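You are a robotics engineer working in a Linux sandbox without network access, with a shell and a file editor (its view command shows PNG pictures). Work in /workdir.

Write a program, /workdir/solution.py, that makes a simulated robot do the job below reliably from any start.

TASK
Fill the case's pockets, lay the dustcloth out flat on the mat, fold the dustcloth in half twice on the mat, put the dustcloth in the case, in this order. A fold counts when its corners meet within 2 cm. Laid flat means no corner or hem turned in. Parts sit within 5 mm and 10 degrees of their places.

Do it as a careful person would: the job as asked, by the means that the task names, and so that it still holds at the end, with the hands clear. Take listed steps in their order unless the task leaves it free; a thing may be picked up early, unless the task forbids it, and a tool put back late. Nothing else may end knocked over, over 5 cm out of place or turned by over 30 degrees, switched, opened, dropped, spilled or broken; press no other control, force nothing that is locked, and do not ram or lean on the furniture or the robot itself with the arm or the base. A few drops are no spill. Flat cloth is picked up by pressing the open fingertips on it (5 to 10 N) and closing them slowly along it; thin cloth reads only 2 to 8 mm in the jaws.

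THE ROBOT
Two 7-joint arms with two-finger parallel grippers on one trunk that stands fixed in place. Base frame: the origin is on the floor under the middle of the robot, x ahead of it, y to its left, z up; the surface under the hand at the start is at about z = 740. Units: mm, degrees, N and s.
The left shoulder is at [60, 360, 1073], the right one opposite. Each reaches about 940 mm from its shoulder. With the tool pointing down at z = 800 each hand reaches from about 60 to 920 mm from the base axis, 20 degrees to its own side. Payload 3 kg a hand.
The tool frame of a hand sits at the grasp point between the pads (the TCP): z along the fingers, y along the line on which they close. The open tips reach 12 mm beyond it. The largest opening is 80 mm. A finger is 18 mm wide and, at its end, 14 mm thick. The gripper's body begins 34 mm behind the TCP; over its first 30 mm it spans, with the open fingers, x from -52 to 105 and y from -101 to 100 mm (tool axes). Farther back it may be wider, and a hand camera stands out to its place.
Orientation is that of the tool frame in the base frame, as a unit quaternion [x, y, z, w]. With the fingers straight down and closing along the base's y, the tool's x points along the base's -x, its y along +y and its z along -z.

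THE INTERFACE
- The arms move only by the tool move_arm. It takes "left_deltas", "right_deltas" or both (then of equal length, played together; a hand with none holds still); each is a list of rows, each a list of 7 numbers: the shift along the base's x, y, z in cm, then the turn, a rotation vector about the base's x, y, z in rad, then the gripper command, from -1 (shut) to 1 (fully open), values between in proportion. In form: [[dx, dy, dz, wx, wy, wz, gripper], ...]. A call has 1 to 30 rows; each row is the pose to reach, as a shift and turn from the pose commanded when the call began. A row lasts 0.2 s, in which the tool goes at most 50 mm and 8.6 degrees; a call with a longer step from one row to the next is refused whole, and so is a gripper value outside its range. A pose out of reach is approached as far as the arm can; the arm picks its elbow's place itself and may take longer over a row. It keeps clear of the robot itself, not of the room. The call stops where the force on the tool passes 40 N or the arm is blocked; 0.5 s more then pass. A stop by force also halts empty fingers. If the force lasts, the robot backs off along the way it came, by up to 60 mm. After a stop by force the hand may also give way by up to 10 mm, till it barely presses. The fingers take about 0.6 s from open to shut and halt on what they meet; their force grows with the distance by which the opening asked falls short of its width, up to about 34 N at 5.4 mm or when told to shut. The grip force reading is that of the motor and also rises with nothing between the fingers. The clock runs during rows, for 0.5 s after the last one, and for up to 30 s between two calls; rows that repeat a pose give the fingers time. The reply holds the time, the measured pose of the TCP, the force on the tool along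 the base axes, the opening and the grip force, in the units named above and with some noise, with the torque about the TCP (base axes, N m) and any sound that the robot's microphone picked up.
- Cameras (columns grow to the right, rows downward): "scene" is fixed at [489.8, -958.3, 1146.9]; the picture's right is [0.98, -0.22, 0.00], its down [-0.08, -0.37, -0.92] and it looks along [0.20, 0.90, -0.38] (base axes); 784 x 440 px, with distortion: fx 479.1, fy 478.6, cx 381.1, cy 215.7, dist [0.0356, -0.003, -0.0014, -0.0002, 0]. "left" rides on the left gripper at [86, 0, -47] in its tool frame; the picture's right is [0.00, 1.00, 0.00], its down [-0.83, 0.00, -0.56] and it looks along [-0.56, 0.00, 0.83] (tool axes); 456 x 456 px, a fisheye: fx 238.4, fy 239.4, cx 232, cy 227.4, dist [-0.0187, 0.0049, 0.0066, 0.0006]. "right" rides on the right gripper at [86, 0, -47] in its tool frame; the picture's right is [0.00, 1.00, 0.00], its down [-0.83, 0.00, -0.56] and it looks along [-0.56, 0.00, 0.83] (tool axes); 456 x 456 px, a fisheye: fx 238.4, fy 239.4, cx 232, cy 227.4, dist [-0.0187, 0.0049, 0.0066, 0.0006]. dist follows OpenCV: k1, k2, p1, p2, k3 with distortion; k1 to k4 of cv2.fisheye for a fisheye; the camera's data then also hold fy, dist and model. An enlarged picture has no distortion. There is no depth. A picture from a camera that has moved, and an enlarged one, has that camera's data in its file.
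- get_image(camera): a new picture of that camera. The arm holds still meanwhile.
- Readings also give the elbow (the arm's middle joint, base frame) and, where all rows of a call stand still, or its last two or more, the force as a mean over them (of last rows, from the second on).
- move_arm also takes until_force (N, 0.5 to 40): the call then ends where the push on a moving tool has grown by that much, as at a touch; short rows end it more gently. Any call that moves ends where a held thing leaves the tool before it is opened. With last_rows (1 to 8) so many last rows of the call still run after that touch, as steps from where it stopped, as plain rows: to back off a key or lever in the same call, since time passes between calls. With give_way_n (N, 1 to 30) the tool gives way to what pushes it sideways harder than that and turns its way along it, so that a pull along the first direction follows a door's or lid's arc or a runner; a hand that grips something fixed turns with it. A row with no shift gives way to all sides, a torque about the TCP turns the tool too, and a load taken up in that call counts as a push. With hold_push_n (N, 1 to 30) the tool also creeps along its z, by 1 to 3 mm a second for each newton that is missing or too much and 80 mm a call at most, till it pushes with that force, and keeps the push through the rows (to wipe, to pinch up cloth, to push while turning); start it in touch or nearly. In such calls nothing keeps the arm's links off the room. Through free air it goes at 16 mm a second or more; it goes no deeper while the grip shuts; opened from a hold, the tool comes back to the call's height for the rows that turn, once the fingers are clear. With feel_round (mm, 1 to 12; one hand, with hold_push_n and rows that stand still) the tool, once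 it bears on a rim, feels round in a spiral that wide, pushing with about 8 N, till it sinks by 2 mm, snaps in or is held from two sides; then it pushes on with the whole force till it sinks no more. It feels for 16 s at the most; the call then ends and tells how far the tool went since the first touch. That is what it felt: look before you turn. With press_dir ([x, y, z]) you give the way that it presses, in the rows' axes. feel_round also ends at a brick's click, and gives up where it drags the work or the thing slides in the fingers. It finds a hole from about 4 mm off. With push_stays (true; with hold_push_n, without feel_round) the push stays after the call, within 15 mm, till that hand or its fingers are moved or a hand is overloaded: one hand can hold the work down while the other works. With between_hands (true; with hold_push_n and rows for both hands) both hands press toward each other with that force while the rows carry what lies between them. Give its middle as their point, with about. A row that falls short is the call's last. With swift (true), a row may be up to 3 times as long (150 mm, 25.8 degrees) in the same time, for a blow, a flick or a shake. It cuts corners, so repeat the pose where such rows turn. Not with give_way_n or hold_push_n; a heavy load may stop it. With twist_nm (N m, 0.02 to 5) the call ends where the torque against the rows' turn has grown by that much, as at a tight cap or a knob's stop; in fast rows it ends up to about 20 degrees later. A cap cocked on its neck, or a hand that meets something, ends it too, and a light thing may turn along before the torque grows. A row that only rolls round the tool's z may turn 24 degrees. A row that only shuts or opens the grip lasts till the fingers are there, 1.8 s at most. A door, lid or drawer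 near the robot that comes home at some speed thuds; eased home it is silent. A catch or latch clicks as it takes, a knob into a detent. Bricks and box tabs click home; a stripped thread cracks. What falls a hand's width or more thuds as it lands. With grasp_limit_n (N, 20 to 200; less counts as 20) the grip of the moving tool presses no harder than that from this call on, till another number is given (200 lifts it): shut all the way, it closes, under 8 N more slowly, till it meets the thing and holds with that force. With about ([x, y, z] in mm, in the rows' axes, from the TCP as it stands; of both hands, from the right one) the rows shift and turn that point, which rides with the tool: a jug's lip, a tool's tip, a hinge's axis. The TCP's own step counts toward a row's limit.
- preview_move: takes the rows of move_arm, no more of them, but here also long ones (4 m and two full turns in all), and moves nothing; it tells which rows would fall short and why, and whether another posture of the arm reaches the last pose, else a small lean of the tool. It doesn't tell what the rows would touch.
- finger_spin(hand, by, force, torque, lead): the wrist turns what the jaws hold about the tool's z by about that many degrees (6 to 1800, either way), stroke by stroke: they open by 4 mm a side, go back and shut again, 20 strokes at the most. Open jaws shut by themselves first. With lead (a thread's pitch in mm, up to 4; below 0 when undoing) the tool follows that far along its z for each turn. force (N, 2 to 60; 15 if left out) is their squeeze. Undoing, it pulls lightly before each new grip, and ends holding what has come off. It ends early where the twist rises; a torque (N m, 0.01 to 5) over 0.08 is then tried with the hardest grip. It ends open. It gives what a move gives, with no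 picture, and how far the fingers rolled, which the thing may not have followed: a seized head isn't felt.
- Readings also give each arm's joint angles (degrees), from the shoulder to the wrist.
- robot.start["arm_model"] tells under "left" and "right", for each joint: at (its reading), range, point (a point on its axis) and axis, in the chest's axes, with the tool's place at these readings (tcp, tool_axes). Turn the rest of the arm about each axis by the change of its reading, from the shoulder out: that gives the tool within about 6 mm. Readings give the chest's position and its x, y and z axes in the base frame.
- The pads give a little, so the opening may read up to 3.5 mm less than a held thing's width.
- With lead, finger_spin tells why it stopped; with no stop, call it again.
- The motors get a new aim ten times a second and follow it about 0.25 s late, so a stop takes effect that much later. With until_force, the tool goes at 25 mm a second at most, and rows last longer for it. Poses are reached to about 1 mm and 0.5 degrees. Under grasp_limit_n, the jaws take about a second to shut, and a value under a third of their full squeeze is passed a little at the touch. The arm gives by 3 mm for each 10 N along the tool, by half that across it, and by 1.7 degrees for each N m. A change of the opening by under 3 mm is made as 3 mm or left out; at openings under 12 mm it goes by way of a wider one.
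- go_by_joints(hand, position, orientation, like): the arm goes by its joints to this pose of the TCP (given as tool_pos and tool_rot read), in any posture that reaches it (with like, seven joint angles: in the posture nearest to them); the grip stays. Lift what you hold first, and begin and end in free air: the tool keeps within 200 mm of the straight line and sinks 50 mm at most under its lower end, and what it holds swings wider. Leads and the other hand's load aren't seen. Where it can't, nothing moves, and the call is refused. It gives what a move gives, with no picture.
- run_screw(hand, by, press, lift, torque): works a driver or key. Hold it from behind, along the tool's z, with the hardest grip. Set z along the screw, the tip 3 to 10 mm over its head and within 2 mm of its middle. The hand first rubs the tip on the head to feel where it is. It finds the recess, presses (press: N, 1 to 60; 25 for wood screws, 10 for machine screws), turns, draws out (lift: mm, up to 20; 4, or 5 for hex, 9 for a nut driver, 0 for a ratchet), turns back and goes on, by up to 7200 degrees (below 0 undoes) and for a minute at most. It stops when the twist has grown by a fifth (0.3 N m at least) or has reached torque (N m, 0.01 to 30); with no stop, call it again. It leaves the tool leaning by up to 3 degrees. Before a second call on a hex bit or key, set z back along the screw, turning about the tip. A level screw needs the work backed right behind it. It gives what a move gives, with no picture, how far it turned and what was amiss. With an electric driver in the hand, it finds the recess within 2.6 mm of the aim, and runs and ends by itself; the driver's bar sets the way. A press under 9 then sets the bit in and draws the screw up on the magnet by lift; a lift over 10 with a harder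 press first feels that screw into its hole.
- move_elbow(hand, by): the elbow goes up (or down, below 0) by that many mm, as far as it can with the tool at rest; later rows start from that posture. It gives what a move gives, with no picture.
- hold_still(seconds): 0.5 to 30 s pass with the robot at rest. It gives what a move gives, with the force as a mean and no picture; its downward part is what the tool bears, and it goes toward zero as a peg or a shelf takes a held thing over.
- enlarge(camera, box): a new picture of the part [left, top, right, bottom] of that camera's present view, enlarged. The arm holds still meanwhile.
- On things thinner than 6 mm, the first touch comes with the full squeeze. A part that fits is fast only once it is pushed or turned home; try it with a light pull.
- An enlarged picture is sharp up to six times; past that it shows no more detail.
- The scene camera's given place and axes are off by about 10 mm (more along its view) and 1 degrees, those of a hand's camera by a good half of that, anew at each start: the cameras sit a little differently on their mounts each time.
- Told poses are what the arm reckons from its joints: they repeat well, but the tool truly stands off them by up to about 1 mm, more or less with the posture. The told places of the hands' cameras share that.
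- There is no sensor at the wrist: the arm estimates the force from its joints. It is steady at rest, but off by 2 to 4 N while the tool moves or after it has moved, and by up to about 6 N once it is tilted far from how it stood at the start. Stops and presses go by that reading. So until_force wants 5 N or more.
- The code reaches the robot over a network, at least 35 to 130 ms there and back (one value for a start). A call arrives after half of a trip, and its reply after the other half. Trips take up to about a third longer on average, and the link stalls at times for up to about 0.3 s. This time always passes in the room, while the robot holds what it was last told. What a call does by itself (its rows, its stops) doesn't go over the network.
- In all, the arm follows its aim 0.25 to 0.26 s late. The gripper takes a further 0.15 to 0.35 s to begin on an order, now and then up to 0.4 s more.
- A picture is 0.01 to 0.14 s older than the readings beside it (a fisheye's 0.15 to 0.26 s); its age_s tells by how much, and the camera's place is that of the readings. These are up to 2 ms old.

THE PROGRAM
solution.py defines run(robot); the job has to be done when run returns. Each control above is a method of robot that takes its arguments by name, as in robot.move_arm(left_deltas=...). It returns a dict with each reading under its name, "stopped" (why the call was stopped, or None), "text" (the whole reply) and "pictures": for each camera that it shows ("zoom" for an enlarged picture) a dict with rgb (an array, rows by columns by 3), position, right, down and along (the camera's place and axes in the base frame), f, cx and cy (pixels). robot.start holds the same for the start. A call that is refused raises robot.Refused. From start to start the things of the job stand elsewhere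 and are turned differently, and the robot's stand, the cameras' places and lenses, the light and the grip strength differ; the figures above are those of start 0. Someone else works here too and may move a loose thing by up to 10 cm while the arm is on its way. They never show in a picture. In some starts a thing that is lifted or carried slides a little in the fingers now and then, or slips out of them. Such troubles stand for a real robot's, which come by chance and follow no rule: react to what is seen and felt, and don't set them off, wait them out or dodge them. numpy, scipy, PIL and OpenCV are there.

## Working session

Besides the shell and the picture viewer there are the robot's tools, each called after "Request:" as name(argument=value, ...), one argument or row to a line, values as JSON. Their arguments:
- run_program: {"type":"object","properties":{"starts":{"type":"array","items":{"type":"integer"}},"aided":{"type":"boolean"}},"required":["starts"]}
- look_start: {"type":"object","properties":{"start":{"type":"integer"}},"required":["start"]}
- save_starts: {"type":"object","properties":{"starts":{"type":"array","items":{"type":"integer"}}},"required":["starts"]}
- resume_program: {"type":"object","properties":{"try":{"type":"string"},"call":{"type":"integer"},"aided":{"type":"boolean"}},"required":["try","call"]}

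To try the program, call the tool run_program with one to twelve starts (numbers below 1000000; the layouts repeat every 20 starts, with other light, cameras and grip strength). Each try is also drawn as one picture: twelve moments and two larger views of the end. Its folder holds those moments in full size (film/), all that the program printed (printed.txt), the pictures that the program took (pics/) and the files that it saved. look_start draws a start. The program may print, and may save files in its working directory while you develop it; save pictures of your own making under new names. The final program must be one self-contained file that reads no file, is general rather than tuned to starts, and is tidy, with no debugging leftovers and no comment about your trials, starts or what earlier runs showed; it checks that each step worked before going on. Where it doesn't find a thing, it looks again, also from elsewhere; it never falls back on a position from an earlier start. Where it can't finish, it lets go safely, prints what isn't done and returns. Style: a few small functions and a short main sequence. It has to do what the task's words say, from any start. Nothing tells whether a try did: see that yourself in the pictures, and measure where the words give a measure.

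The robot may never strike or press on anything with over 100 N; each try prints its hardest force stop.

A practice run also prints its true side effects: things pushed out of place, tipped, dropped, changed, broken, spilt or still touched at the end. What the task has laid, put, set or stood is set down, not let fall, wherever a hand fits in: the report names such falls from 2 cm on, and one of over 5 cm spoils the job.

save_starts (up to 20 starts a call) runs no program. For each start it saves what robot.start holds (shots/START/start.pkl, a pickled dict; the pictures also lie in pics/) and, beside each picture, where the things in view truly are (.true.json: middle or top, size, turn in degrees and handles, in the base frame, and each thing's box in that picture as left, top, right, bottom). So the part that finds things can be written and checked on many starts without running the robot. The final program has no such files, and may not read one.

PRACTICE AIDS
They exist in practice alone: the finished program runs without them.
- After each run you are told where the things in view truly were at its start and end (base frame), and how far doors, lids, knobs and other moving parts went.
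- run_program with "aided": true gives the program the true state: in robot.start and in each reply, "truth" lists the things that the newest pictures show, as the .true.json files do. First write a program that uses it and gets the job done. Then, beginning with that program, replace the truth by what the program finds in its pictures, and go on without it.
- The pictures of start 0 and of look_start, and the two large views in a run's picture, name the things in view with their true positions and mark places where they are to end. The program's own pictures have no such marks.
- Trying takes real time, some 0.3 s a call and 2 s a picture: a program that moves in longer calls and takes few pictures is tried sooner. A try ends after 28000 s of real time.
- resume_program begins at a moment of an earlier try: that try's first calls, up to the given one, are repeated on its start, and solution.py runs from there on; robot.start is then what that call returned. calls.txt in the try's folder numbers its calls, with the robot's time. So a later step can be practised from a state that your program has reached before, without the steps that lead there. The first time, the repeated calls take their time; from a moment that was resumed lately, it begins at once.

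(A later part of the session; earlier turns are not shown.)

View /tmp/a.png

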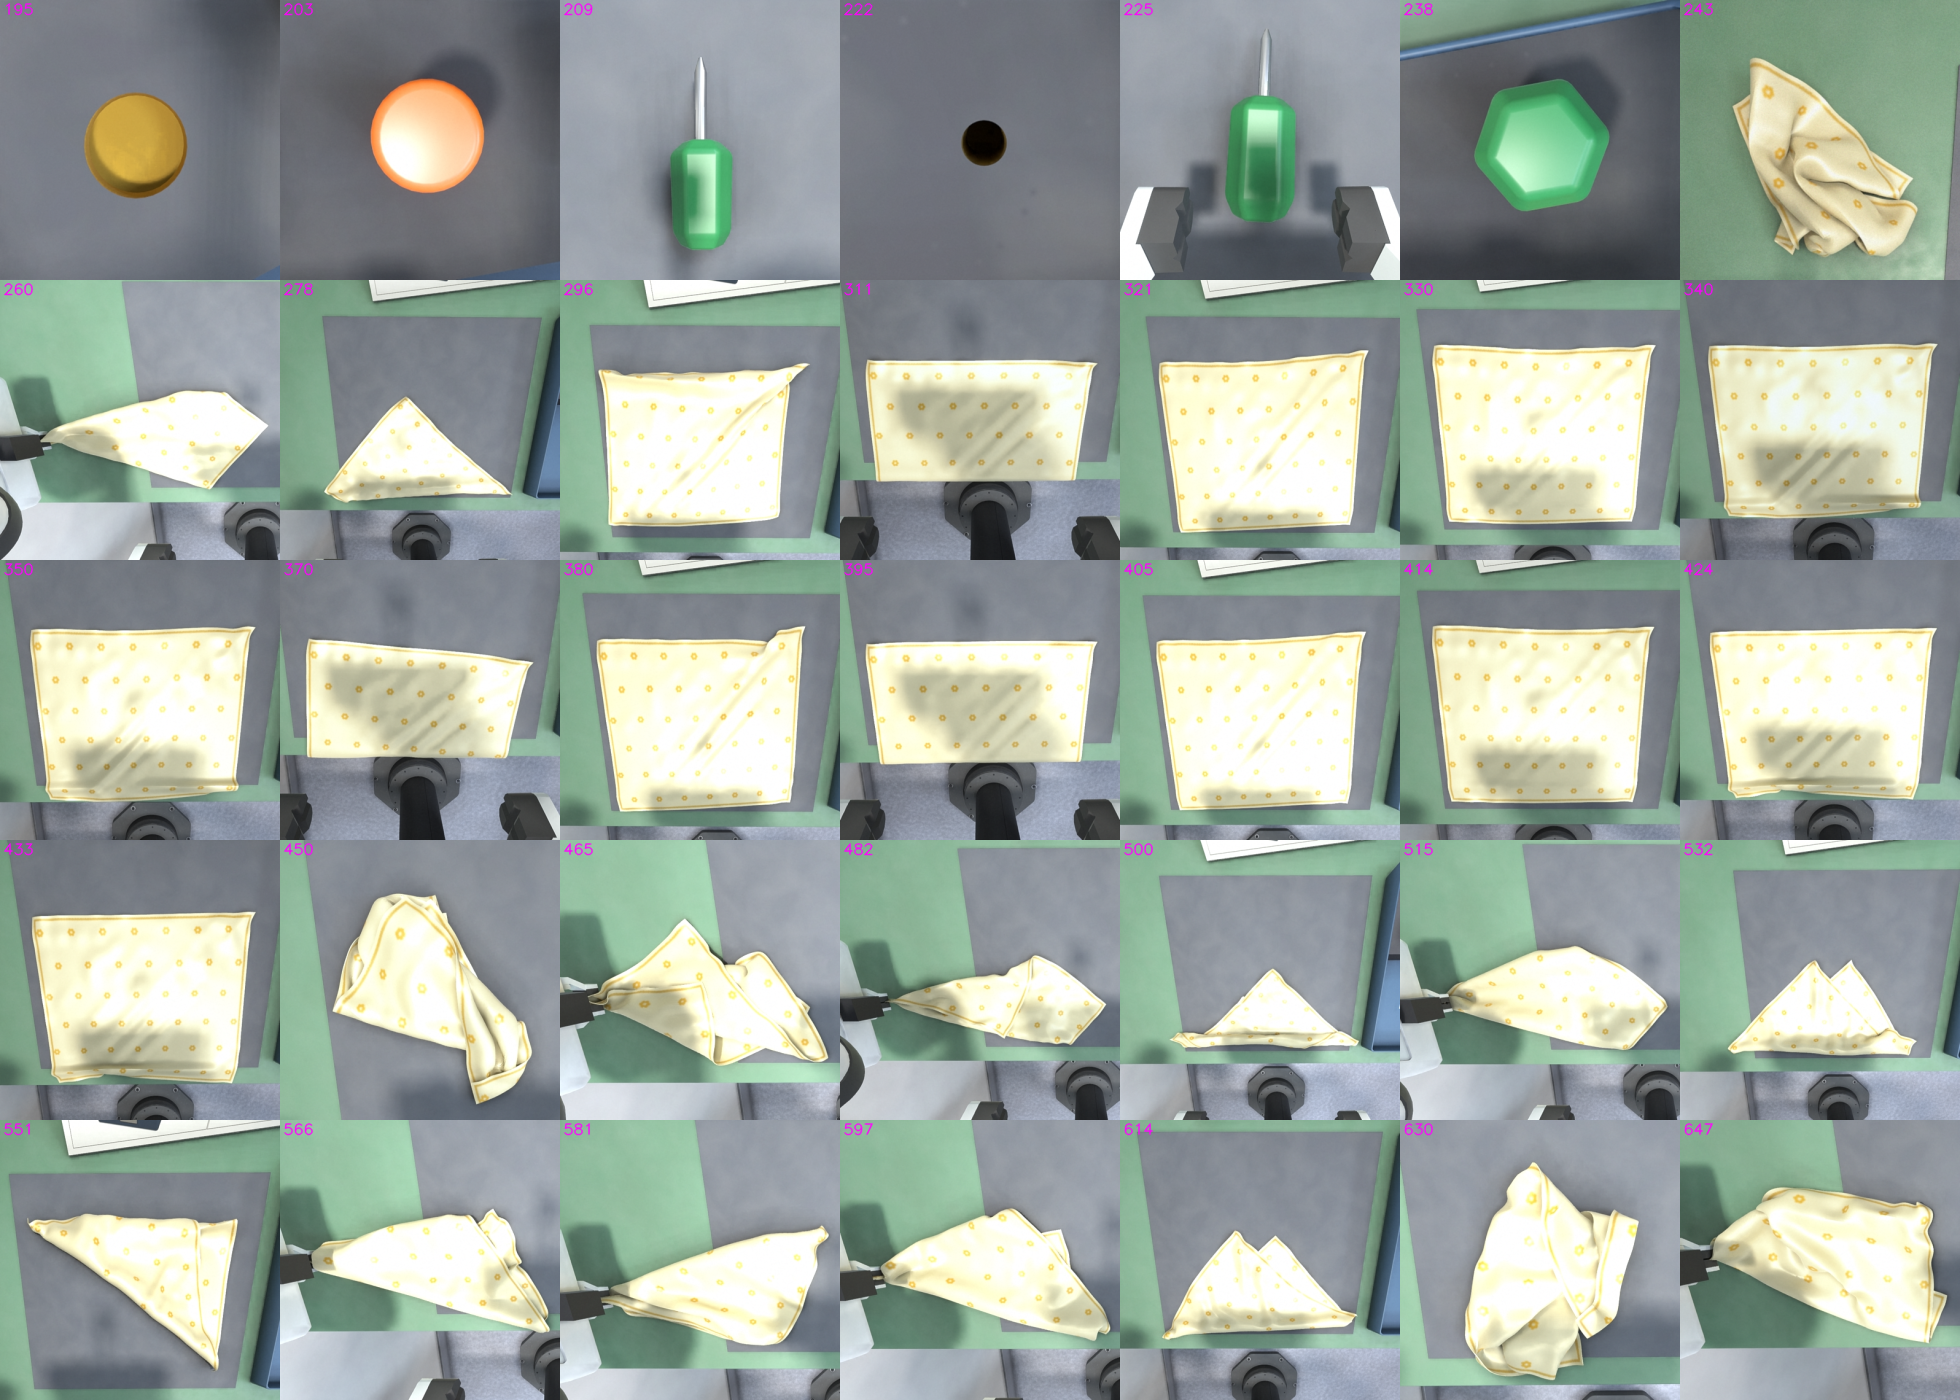

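```bash
cd /workdir && wc -l dev/src/*.py
```

```text
  385 dev/src/10_core.py
  202 dev/src/20_things.py
  130 dev/src/30_bench.py
  298 dev/src/40_parts.py
  142 dev/src/45_hold.py
  125 dev/src/50_sight.py
  165 dev/src/60_flat.py
  163 dev/src/70_fold.py
   26 dev/src/80_main.py
 1636 total
```

```bash
cd /workdir && cat dev/src/10_core.py dev/src/30_bench.py
```

```text
"""Fill the kit case's pockets, spread the dustcloth, fold it twice and stow it in the case.

Lengths are in mm and angles in degrees, in the robot's base frame. A hand's attitude is (facing, lean, roll):
the compass direction of its camera side, how far the fingers lean that way, and their sideways lean.
"""
from contextlib import suppress
from dataclasses import dataclass
from functools import cached_property
from itertools import combinations

import cv2
import numpy as np
from scipy.ndimage import maximum_filter1d
from scipy.optimize import least_squares
from scipy.spatial.transform import Rotation

UP = np.array([0.0, 0.0, 1.0])
LENS = np.array([86.0, 0.0, -47.0])
CAMERA_AXES = np.array([[0, 1, 0], [-0.8275, 0, -0.5615], [-0.5615, 0, 0.8275]])
GAZE = np.array([-0.37, 0.0, 0.93])
FULL_OPENING = 80.0


class Trouble(Exception):
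    """A step has failed in a way that the program cannot mend."""


class Mishap(Exception):
    """Something has slipped or was not where it seemed, so that the step has to be taken up anew."""


class Slip(Mishap):
    """A held thing has left the fingers."""


# ---------------------------------------------------------------- geometry

def vec(*parts):
    return np.hstack(parts).astype(float)


def norm(v):
    return np.linalg.norm(v, axis=-1)


def unit(v):
    return v / np.maximum(norm(v), 1e-9)[..., None]


def heading(angle):
    return np.stack([np.cos(np.radians(angle)), np.sin(np.radians(angle)), np.zeros_like(angle)], -1)


def bearing(v):
    return np.degrees(np.arctan2(v[..., 1], v[..., 0]))


def wrap(angle, period=360):
    return (angle + period / 2) % period - period / 2


def turn(yaw, pitch=0.0, roll=0.0):
    return Rotation.from_euler("ZYX", [yaw, pitch, roll], degrees=True)


def tool_turn(attitude):
    return Rotation.from_euler("ZXY", [attitude[0], attitude[2], -attitude[1]], degrees=True) * turn(0, 0, 180)


def attitude_of(rot):
    facing, roll, pitch = (rot * turn(0, 0, 180)).as_euler("ZXY", degrees=True)
    return vec(facing, -pitch, roll)


def tipped(attitude, angle, way):
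    """The attitude with the fingers swung by an angle toward a compass direction."""
    return attitude_of(Rotation.from_rotvec(np.radians(angle) * heading(way - 90.0)) * tool_turn(attitude))


def raised(waypoint, height):
    return waypoint + vec(0, 0, height, 0, 0, 0, 0)


def lattice(xs, ys, zs):
    return np.stack(np.meshgrid(xs, ys, zs, indexing="ij"), -1).reshape(-1, 3).astype(float)


def disc(radius):
    return cv2.getStructuringElement(cv2.MORPH_ELLIPSE, (2 * radius + 1, 2 * radius + 1))


def filled_hull(shape, px):
    hull = cv2.convexHull(np.round(np.clip(px, -1e4, 1e4) * 16).astype(np.int32))
    return cv2.fillConvexPoly(np.zeros(shape[:2], np.uint8), hull, 1, shift=4) > 0


def grown(mask, radius):
    """The mask widened by so many pixels, or narrowed if below zero."""
    return (cv2.dilate if radius > 0 else cv2.erode)(mask.astype(np.uint8), disc(abs(int(radius)))) > 0


def block(x, y, z):
    """The corners of a box of this size that stands on the origin."""
    return lattice([-x / 2, x / 2], [-y / 2, y / 2], [0, z])


def rings(*levels, sides=36):
    """Points on circles about the z axis, each given as (radius, height)."""
    return np.vstack([radius * heading(np.arange(sides) * 360 / sides) + z * UP for radius, z in levels])


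@dataclass
class Pose:
    at: np.ndarray
    rot: Rotation

    def __call__(self, points):
        return np.asarray(points) @ self.rot.as_matrix().T + self.at

    def __mul__(self, other):
        return Pose(self(other.at), self.rot * other.rot)

    def inverse(self):
        return Pose(-self.rot.inv().apply(self.at), self.rot.inv())

    @property
    def yaw(self):
        return bearing(self.rot.apply([1, 0, 0]))


class Plan:
    """A level raster about a point, for pictures and heights as seen from straight above."""

    def __init__(self, centre, half_x, half_y, cell):
        self.origin, self.cell = vec(centre[0] + half_x, centre[1] + half_y, centre[2]), cell
        self.shape = int(2 * half_x / cell), int(2 * half_y / cell)

    def world(self, px):
        px = np.asarray(px, float)
        return self.origin - self.cell * np.stack([px[..., 1], px[..., 0], 0 * px[..., 0]], -1)

    def pixels(self, points):
        return (self.origin - np.asarray(points))[..., 1::-1] / self.cell

    @cached_property
    def points(self):
        return self.world(np.dstack(np.indices(self.shape)[::-1]))

    def read(self, raster, points):
        px = np.clip(np.round(self.pixels(points)).astype(int), 0, np.array(self.shape[::-1]) - 1)
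        return raster[px[..., 1], px[..., 0]]

    def footprint(self, points):
        return filled_hull(self.shape, self.pixels(points))


# ---------------------------------------------------------------- cameras

class View:
    """A picture with its camera; mount is the camera's true offset (shift, rotation vector) from its told place."""

    def __init__(self, picture, mount, grey=(1, 1, 1)):
        self.rgb, self.grey = np.ascontiguousarray(picture["rgb"]), np.float32(grey)
        self.focal = vec(picture["f"], picture.get("fy", picture["f"]))
        self.centre = vec(picture["cx"], picture["cy"])
        self.dist = np.array(picture["dist"], float) if picture.get("model") == "fisheye" else None
        axes = np.array([picture["right"], picture["down"], picture["along"]], float).T
        self.told = Pose(vec(picture["position"]), Rotation.from_matrix(axes))
        self.remount(mount)

    def remount(self, mount):
        pose = self.told * Pose(mount[:3], Rotation.from_rotvec(mount[3:]))
        self.at, self.axes = pose.at, pose.rot.as_matrix()

    def pixels(self, points):
        seen = (np.asarray(points, float) - self.at) @ self.axes
        across, depth = seen[..., :2], seen[..., 2]
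        if self.dist is None:
            return across / np.maximum(depth, 1e-3)[..., None] * self.focal + self.centre
        angle = np.minimum(np.arctan2(norm(across), depth), 1.4)
        radius = angle * np.polyval(vec(self.dist[::-1], 1), angle ** 2)
        return unit(across) * radius[..., None] * self.focal + self.centre

    def own_rays(self, px):
        flat = ((np.asarray(px, float) - self.centre) / self.focal).reshape(-1, 1, 2)
        if self.dist is not None:
            flat = cv2.fisheye.undistortPoints(flat, np.eye(3), self.dist)
        return unit(np.c_[flat.reshape(-1, 2), np.ones(len(flat))])

    def rays(self, px):
        return self.own_rays(px) @ self.axes.T

    def on_level(self, px, z):
        rays = self.rays(px)
        return self.at + rays * ((z - self.at[2]) / np.minimum(rays[:, 2:], -1e-3))

    def cast(self, points, z):
        """Where the points seem to lie on a level."""
        return self.at + (points - self.at) * ((z - self.at[2]) / np.minimum(points[:, 2:] - self.at[2], -30))

    def sample(self, points, image=None):
        px = self.pixels(points).astype(np.float32)
        return cv2.remap(self.rgb if image is None else image, px[..., 0], px[..., 1], cv2.INTER_LINEAR)

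    def colours(self, plan=None, blur=0.8):
        """White-balanced hue, saturation and brightness (the median being 1) of the picture or of its plan."""
        rgb = cv2.GaussianBlur(self.rgb / self.grey, (0, 0), blur)
        hue, saturation, value = cv2.split(cv2.cvtColor(self.sample(plan.points, rgb) if plan else rgb, cv2.COLOR_RGB2HSV))
        return hue, saturation, value / np.median(value[value > 0])

    def clear(self, points):
        """Which points are in the picture and not behind the camera's own hand, if that is open."""
        ray = unit((np.asarray(points, float) - self.at) @ self.axes)
        px = self.pixels(points)
        down = np.degrees(np.arctan2(ray[..., 1], ray[..., 2]))
        inside = np.all((px > 2) & (px < vec(self.rgb.shape[1::-1]) - 3), -1)
        return inside & (ray[..., 2] > 0.57) & ((down < 9) | ((down < 31) & (np.abs(ray[..., 0]) < 0.23)))


def fit_mount(views, plan):
    """The camera offset that makes rays to the same features meet best, or None if too few features match."""
    sift, found = cv2.SIFT_create(contrastThreshold=0.015, enable_precise_upscale=True), []
    for view in views:
        grey = cv2.cvtColor(view.sample(plan.points), cv2.COLOR_RGB2GRAY)
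        keys, codes = sift.detectAndCompute(grey, cv2.erode(view.clear(plan.points).astype(np.uint8), disc(4)))
        if len(keys) > 1:
            places = plan.world([key.pt for key in keys])
            found.append((view, view.own_rays(view.pixels(places)), places, codes))
    pairs = []
    for i, (one, rays, places, codes) in enumerate(found):
        for other, other_rays, other_places, other_codes in found[:i]:
            same = [(a.queryIdx, a.trainIdx) for a, b in cv2.BFMatcher().knnMatch(codes, other_codes, k=2)
                    if a.distance < 0.75 * b.distance and norm(places[a.queryIdx] - other_places[a.trainIdx]) < 60]
            if same:
                pairs.append((one, rays[np.array(same)[:, 0]], other, other_rays[np.array(same)[:, 1]]))

    def gaps(mount):
        for view in views:
            view.remount(mount)
        normals = [np.cross(a @ one.axes.T, b @ other.axes.T) for one, a, other, b in pairs]
        return vec(*[n @ (pair[0].at - pair[2].at) / np.maximum(norm(n), 0.02) for n, pair in zip(normals, pairs)],
                   mount / [20, 20, 20, 0.04, 0.04, 0.04])

    mount = np.zeros(6)
    for scale in (3, 1, 0.4):
        mount = least_squares(gaps, mount, loss="cauchy", f_scale=scale, x_scale=[1, 1, 1, .005, .005, .005]).x
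    return mount if np.sum(np.abs(gaps(mount)) < 1) > 60 else None


# ---------------------------------------------------------------- arms

class Hand:
    """One arm with its gripper and camera. A waypoint is (x, y, z, facing, lean, roll, opening)."""

    def __init__(self, rig, name, side):
        self.rig, self.name, self.side = rig, name, side
        self.shoulder = vec(rig.readings["chest position"]) + [60, 360 * side, 0]
        self.opening, self.mount, self.grey = FULL_OPENING, np.zeros(6), np.ones(3)

    def reading(self, what):
        return np.array(self.rig.readings[f"{self.name}_{what}"], float)

    @property
    def pose(self):
        return Pose(self.reading("tool_pos"), Rotation.from_quat(self.reading("tool_rot")))

    @property
    def here(self):
        return self.waypoint(self.pose.at, attitude_of(self.pose.rot))

    def wrist_middle(self, at):
        """The facing at which the last joint is in the middle of its range."""
        return bearing(vec(at) - self.shoulder) + 135 * self.side

    def waypoint(self, at, attitude, opening=None):
        middle = self.wrist_middle(at)
        return vec(at, middle + wrap(attitude[0] - middle), attitude[1:], self.opening if opening is None else opening)

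    def overreach(self, at, attitude):
        """By how much the wrist would be farther from the shoulder than a nearly straight arm allows."""
        along = tool_turn(attitude).apply(UP)
        flange = at - 207 * along - self.shoulder
        return np.hypot(flange @ along, norm(np.cross(flange, along)) - 88) - 700

    def reaches(self, at, attitude, slack=0):
        return self.overreach(at, attitude) < slack and abs(wrap(attitude[0] - self.wrist_middle(at))) < 155

    def drawn_in(self, waypoint):
        """The waypoint, brought level toward the shoulder if it lies beyond the arm's length."""
        for _ in range(3):
            excess = max(self.overreach(waypoint[:3], waypoint[3:6]) - 18, 0)
            waypoint = vec(waypoint[:2] - excess * unit(waypoint[:2] - self.shoulder[:2]), waypoint[2:])
        return waypoint

    def is_at(self, waypoint):
        askew = (tool_turn(waypoint[3:6]) * self.pose.rot.inv()).magnitude()
        return norm(self.pose.at - waypoint[:3]) < 8 and np.degrees(askew) < 3

    def toward(self, at=None, attitude=None, opening=None):
        here = self.here
        return self.waypoint(here[:3] if at is None else at, here[3:6] if attitude is None else attitude, opening)

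    def go(self, at=None, attitude=None, opening=None, **options):
        return self.rig.move({self: [self.toward(at, attitude, opening)]}, **options)

    def raise_elbow(self):
        """Brings the elbow back up if it has wandered sideways, toward the wall or the joints' limits."""
        sideways = unit(np.cross(UP, self.pose(-207 * UP) - self.shoulder))
        if abs((self.reading("elbow") - self.shoulder) @ sideways) > 60:
            say("elbow", self.name, (self.reading("elbow") - self.shoulder) @ sideways)
            self.rig.readings, self.rig.rested = self.rig.robot.move_elbow(hand=self.name, by=200), False
            say("elbow", self.name, (self.reading("elbow") - self.shoulder) @ sideways, self.reading("joint angles"))

    def gazing(self, target, distance, attitude):
        """The waypoint from which the camera sees the target well clear of the fingers."""
        return self.waypoint(target - tool_turn(attitude).apply(LENS + distance * GAZE), attitude)

    def look(self, around=None):
        """A picture from the hand at rest: the whole view, or the part that holds the given points, enlarged."""
        if not self.rig.rested:
            self.rig.rest(0.5)
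        if around is None:
            picture = self.rig.robot.get_image(camera=self.name)["pictures"][self.name]
        else:
            lens = self.rig.robot.start["pictures"][self.name]
            axes = self.pose.rot * Rotation.from_matrix(CAMERA_AXES.T)
            px = View({**lens, "position": self.pose(LENS), **dict(zip(("right", "down", "along"), axes.as_matrix().T))},
                      self.mount).pixels(around)
            side = min(lens["rgb"].shape[:2])
            half = np.clip(np.ptp(px, axis=0).max() / 2, 40, side / 2)
            middle = np.clip((px.min(0) + px.max(0)) / 2, half, side - half)
            box = [int(edge) for edge in vec(middle - half, middle + half)]
            picture = self.rig.robot.enlarge(camera=self.name, box=box)["pictures"]["zoom"]
        return View(picture, self.mount, self.grey)


class Rig:
    """The robot with its latest readings."""

    def __init__(self, robot):
        self.robot, self.readings, self.rested = robot, robot.start, False
        self.left, self.right = Hand(self, "left", 1), Hand(self, "right", -1)
        self.hands = self.left, self.right

    def other(self, hand):
        return self.left if hand is self.right else self.right

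    def rest(self, seconds):
        self.readings, self.rested = self.robot.hold_still(seconds=seconds), True

    def play(self, rows, **options):
        """Runs the hands through their waypoints, one a row; tells whether they got through without the touch asked for."""
        deltas = {}
        for hand, points in rows.items():
            pose = hand.pose
            deltas[hand.name + "_deltas"] = [
                vec((p[:3] - pose.at) / 10, (tool_turn(p[3:6]) * pose.rot.inv()).as_rotvec(),
                    np.clip(2 * p[6] / FULL_OPENING - 1, -1, 1)).tolist() for p in points]
            hand.opening = points[-1][6]
        try:
            self.readings, self.rested = self.robot.move_arm(**deltas, **options), False
        except self.robot.Refused as refusal:
            raise Mishap(refusal) from refusal
        stop = self.readings["stopped"]
        if stop and "left the tool" in stop:
            raise Slip(stop)
        if stop and ("its limit" in stop or not options.keys() & {"until_force", "feel_round"}):
            raise Mishap(stop)
        return not stop

    def move(self, paths, speed=40.0, spin=6.5, **options):
        """Moves the hands together along paths with equally many waypoints, at speed mm and spin degrees a row."""
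        corners = np.array([[hand.here, *path] for hand, path in paths.items()]).swapaxes(0, 1)
        rows = []
        for start, end in zip(corners, corners[1:]):
            way = end - start
            swing = np.hypot(np.abs(way[:, 3]) + np.abs(way[:, 5]), way[:, 4])
            count = int(np.ceil(max(norm(way[:, :3]).max() / speed, swing.max() / spin, 1)))
            rows += [[hand.drawn_in(w) for hand, w in zip(paths, start + way * k / count)] for k in range(1, count + 1)]
        for chunk in np.array_split(np.array(rows), -(-len(rows) // 30)):
            if not self.play(dict(zip(paths, chunk.swapaxes(0, 1))), **options):
                return False
            if "hold_push_n" not in options and not all(hand.is_at(w) for hand, w in zip(paths, chunk[-1])):
                raise Mishap("a pose was out of reach")
        return True
# ---------------------------------------------------------------- the bench

def hand_points(opening):
    """Points on the outside of a hand, in its tool frame."""
    fingers = [lattice([-9, 0, 9], [side * (opening / 2 + out)], [z])
               for side in (1, -1) for out, z in ((0, 12), (7, 12), (14, 12), (14, -8), (21, -20), (28, -30))]
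    across = np.linspace(-100, 100, 26)
    return np.vstack([*fingers, lattice([-22, -11, 0, 11, 22], across, [-34]), lattice([-32, 32], across, [-60, -80, -100]),
                      lattice([-52, -40], [-16, 0, 16], [-35, -55, -78]), lattice([70, 88, 105], [-15, 0, 15], [-34, -50]),
                      rings((45, -110), (45, -150), (50, -200)), rings((45, -110), sides=12) - [45, 45, 0]])


class Bench:
    """Where things were last seen."""

    plan = Plan(vec(780, 0, TABLE_Z), 390, 780, 3)

    def __init__(self, rig):
        self.rig, self.mat, self.case, self.parts = rig, None, None, {}
        self.edge_x, self.wall_y, self.cloth, self.shifts = None, None, None, []

    @property
    def lane(self):
        """The y along which the cloth is spread: on the mat, but a little away from the case."""
        return self.mat.at[1] + 20

    @property
    def foam_z(self):
        return self.case.at[2] + CASE_SIZE[2]

    def pocket(self, part):
        return self.case * Pose(vec(part.pocket_at, CASE_SIZE[2]), turn(0))

    def floor(self, point):
        """The level of the mat, the bay's floor or the foam under a point."""
        x, y, _ = self.case.inverse()(point)
        if abs(x) > CASE_SIZE[0] / 2 or abs(y) > CASE_SIZE[1] / 2:
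            return self.mat.at[2]
        return self.foam_z if x > BAY_MIDDLE[0] + BAY_SIZE[0] / 2 else self.case(BAY_MIDDLE)[2]

    def heights(self, margin, without=None):
        """The lowest level at which a hand keeps a margin from everything, over the whole plan."""
        heights = np.full(self.plan.shape, self.mat.at[2] + 1)
        leaflet = self.mat.at[2] + 1.3 * (self.plan.points[..., 0] - self.mat.at[0] - MAT_SIZE[0] / 2 - 15)
        case, bay = (self.plan.footprint(self.case(box)) for box in (block(*CASE_SIZE), block(*BAY_SIZE, 0) + BAY_MIDDLE))
        tops = [(case, self.case(BAY_MIDDLE)[2] + 1), (case & ~bay, self.foam_z + 1.5), (self.plan.points[..., 1] > self.wall_y, 1500)]
        for part, pose in self.parts.items():
            if part is not without:
                tops.append((self.plan.footprint(pose(part.body)), pose(part.body)[:, 2].max() + margin * 0.7))
        for footprint, top in tops:
            heights = np.maximum(heights, top * grown(footprint, margin / self.plan.cell))
        return np.maximum(heights, leaflet)

    def overlap(self, heights, points):
        """By how much the points would have to rise to be clear of the heights."""
        return (self.plan.read(heights, points) - points[:, 2]).max()

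    def travel(self, hand, goal, load=np.zeros((0, 3)), without=None):
        """Takes a hand and its load to a waypoint, or as far down to it as is clear, and no higher than need be."""
        hand.raise_elbow()
        heights, points = self.heights(15, without), np.vstack([hand_points(max(hand.reading("width"), goal[6])), load])
        way = np.linspace(hand.here, goal, 25)
        floors = np.array([w[2] + 10 + self.overlap(heights, Pose(w[:3], tool_turn(w[3:6]))(points)) for w in way])
        arch = np.minimum(np.maximum.accumulate(floors), np.maximum.accumulate(floors[::-1])[::-1])
        way[:, 2] = np.maximum(np.linspace(*np.maximum(way[:, 2], floors)[[0, -1]], 25), maximum_filter1d(arch, 9))
        way[1:, 6] = goal[6]
        self.rig.move({hand: [*way[::4], vec(goal[:2], max(goal[2], floors[-1]), goal[3:])]})


def parking(hand):
    return hand.waypoint(vec(450, 330 * hand.side, 1080), (180, 0, 0), FULL_OPENING)


def first_look(bench):
    """Finds the mat and the case, and from the mat's grey the colour cast of each camera."""
    rig = bench.rig
    rig.move({hand: [hand.toward(vec(hand.pose.at[:2], max(hand.pose.at[2], 1000)), opening=FULL_OPENING)] for hand in rig.hands})
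    for x, shift, z in ((600, 0, 1100), (620, -120, 1150), (620, 120, 1150), (540, 0, 1200)):
        rig.move({hand: [hand.waypoint(vec(x, 230 * hand.side + shift, z), (180, 0, 0))] for hand in rig.hands})
        views = {hand: hand.look() for hand in rig.hands}
        bench.mat = find_mat(views[rig.right]) or find_mat(views[rig.left])
        if bench.mat:
            spots = bench.mat(lattice(range(-150, 150, 5), range(-180, 180, 5), [0]))
            for hand, view in views.items():
                hand.grey = view.grey = np.median(view.sample(spots[None])[0][view.clear(spots)], 0).astype(np.float32)
            bench.case = find_case(views[rig.right])
            if bench.case:
                return
    raise Trouble("the mat and the case were not found")


def calibrate(bench):
    """Measures how the hand cameras sit, from views of the bench at several places and attitudes."""
    rig, middle = bench.rig, bench.mat.at + 20 * UP
    views = {hand: [] for hand in rig.hands}
    for distance in (250, 290):
        for x, y, facing, lean in ((20, -110, 180, 0), (20, 110, 180, 0), (-90, 0, 180, 10), (0, 0, 90, -12),
                                   (-90, 0, 80, 30), (30, 110, 10, 5), (30, -110, 10, 5), (70, 0, 10, 38)):
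            rig.move({hand: [hand.gazing(middle + [x, y + 290 * hand.side, 0], distance, (facing * hand.side, lean, 0))]
                      for hand in rig.hands})
            for hand in rig.hands:
                views[hand].append(hand.look())
        mounts = [fit_mount(views[hand], Plan(middle + [80, 290 * hand.side, 0], 340, 400, 1.0)) for hand in rig.hands]
        say("mounts", *[m if m is None else vec(m[:3], np.degrees(m[3:]) * 10) for m in mounts])
        if all(mount is not None for mount in mounts):
            rig.left.mount, rig.right.mount = mounts
            return views
    raise Trouble("the hand cameras could not be calibrated")


def survey(bench, hand, target, distance=350):
    bench.travel(hand, hand.gazing(target, distance, (10 * hand.side, 12, 0)))
    return hand.look()


def measure_table(bench):
    """Finds the table's front edge and its end at the wall, and the mat's place more exactly."""
    rig = bench.rig
    for shift in (0, -40, 40):
        rig.move({hand: [hand.gazing(vec(670, bench.mat.at[1] + y + shift, TABLE_Z), 380, (0, 20, 0))]
                  for hand, y in ((rig.left, 340), (rig.right, -10))})
        right_view, left_view = rig.right.look(), rig.left.look()
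        bench.mat = find_mat(right_view) or bench.mat
        front, side = (vec(bench.mat(spot)[:2], TABLE_Z) for spot in ([-170, 0, 0], [-40, 200, 0]))
        to_edge, to_wall = find_table_end(right_view, front, 180), find_table_end(left_view, side + [0, 250, 0], 90)
        say("table", bench.mat.at, to_edge and front[0] - to_edge, to_wall and side[1] + 250 + to_wall)
        if to_edge and to_wall:
            bench.edge_x, bench.wall_y = front[0] - to_edge, side[1] + 250 + to_wall
            return
    raise Trouble("the table's edges were not found")
```

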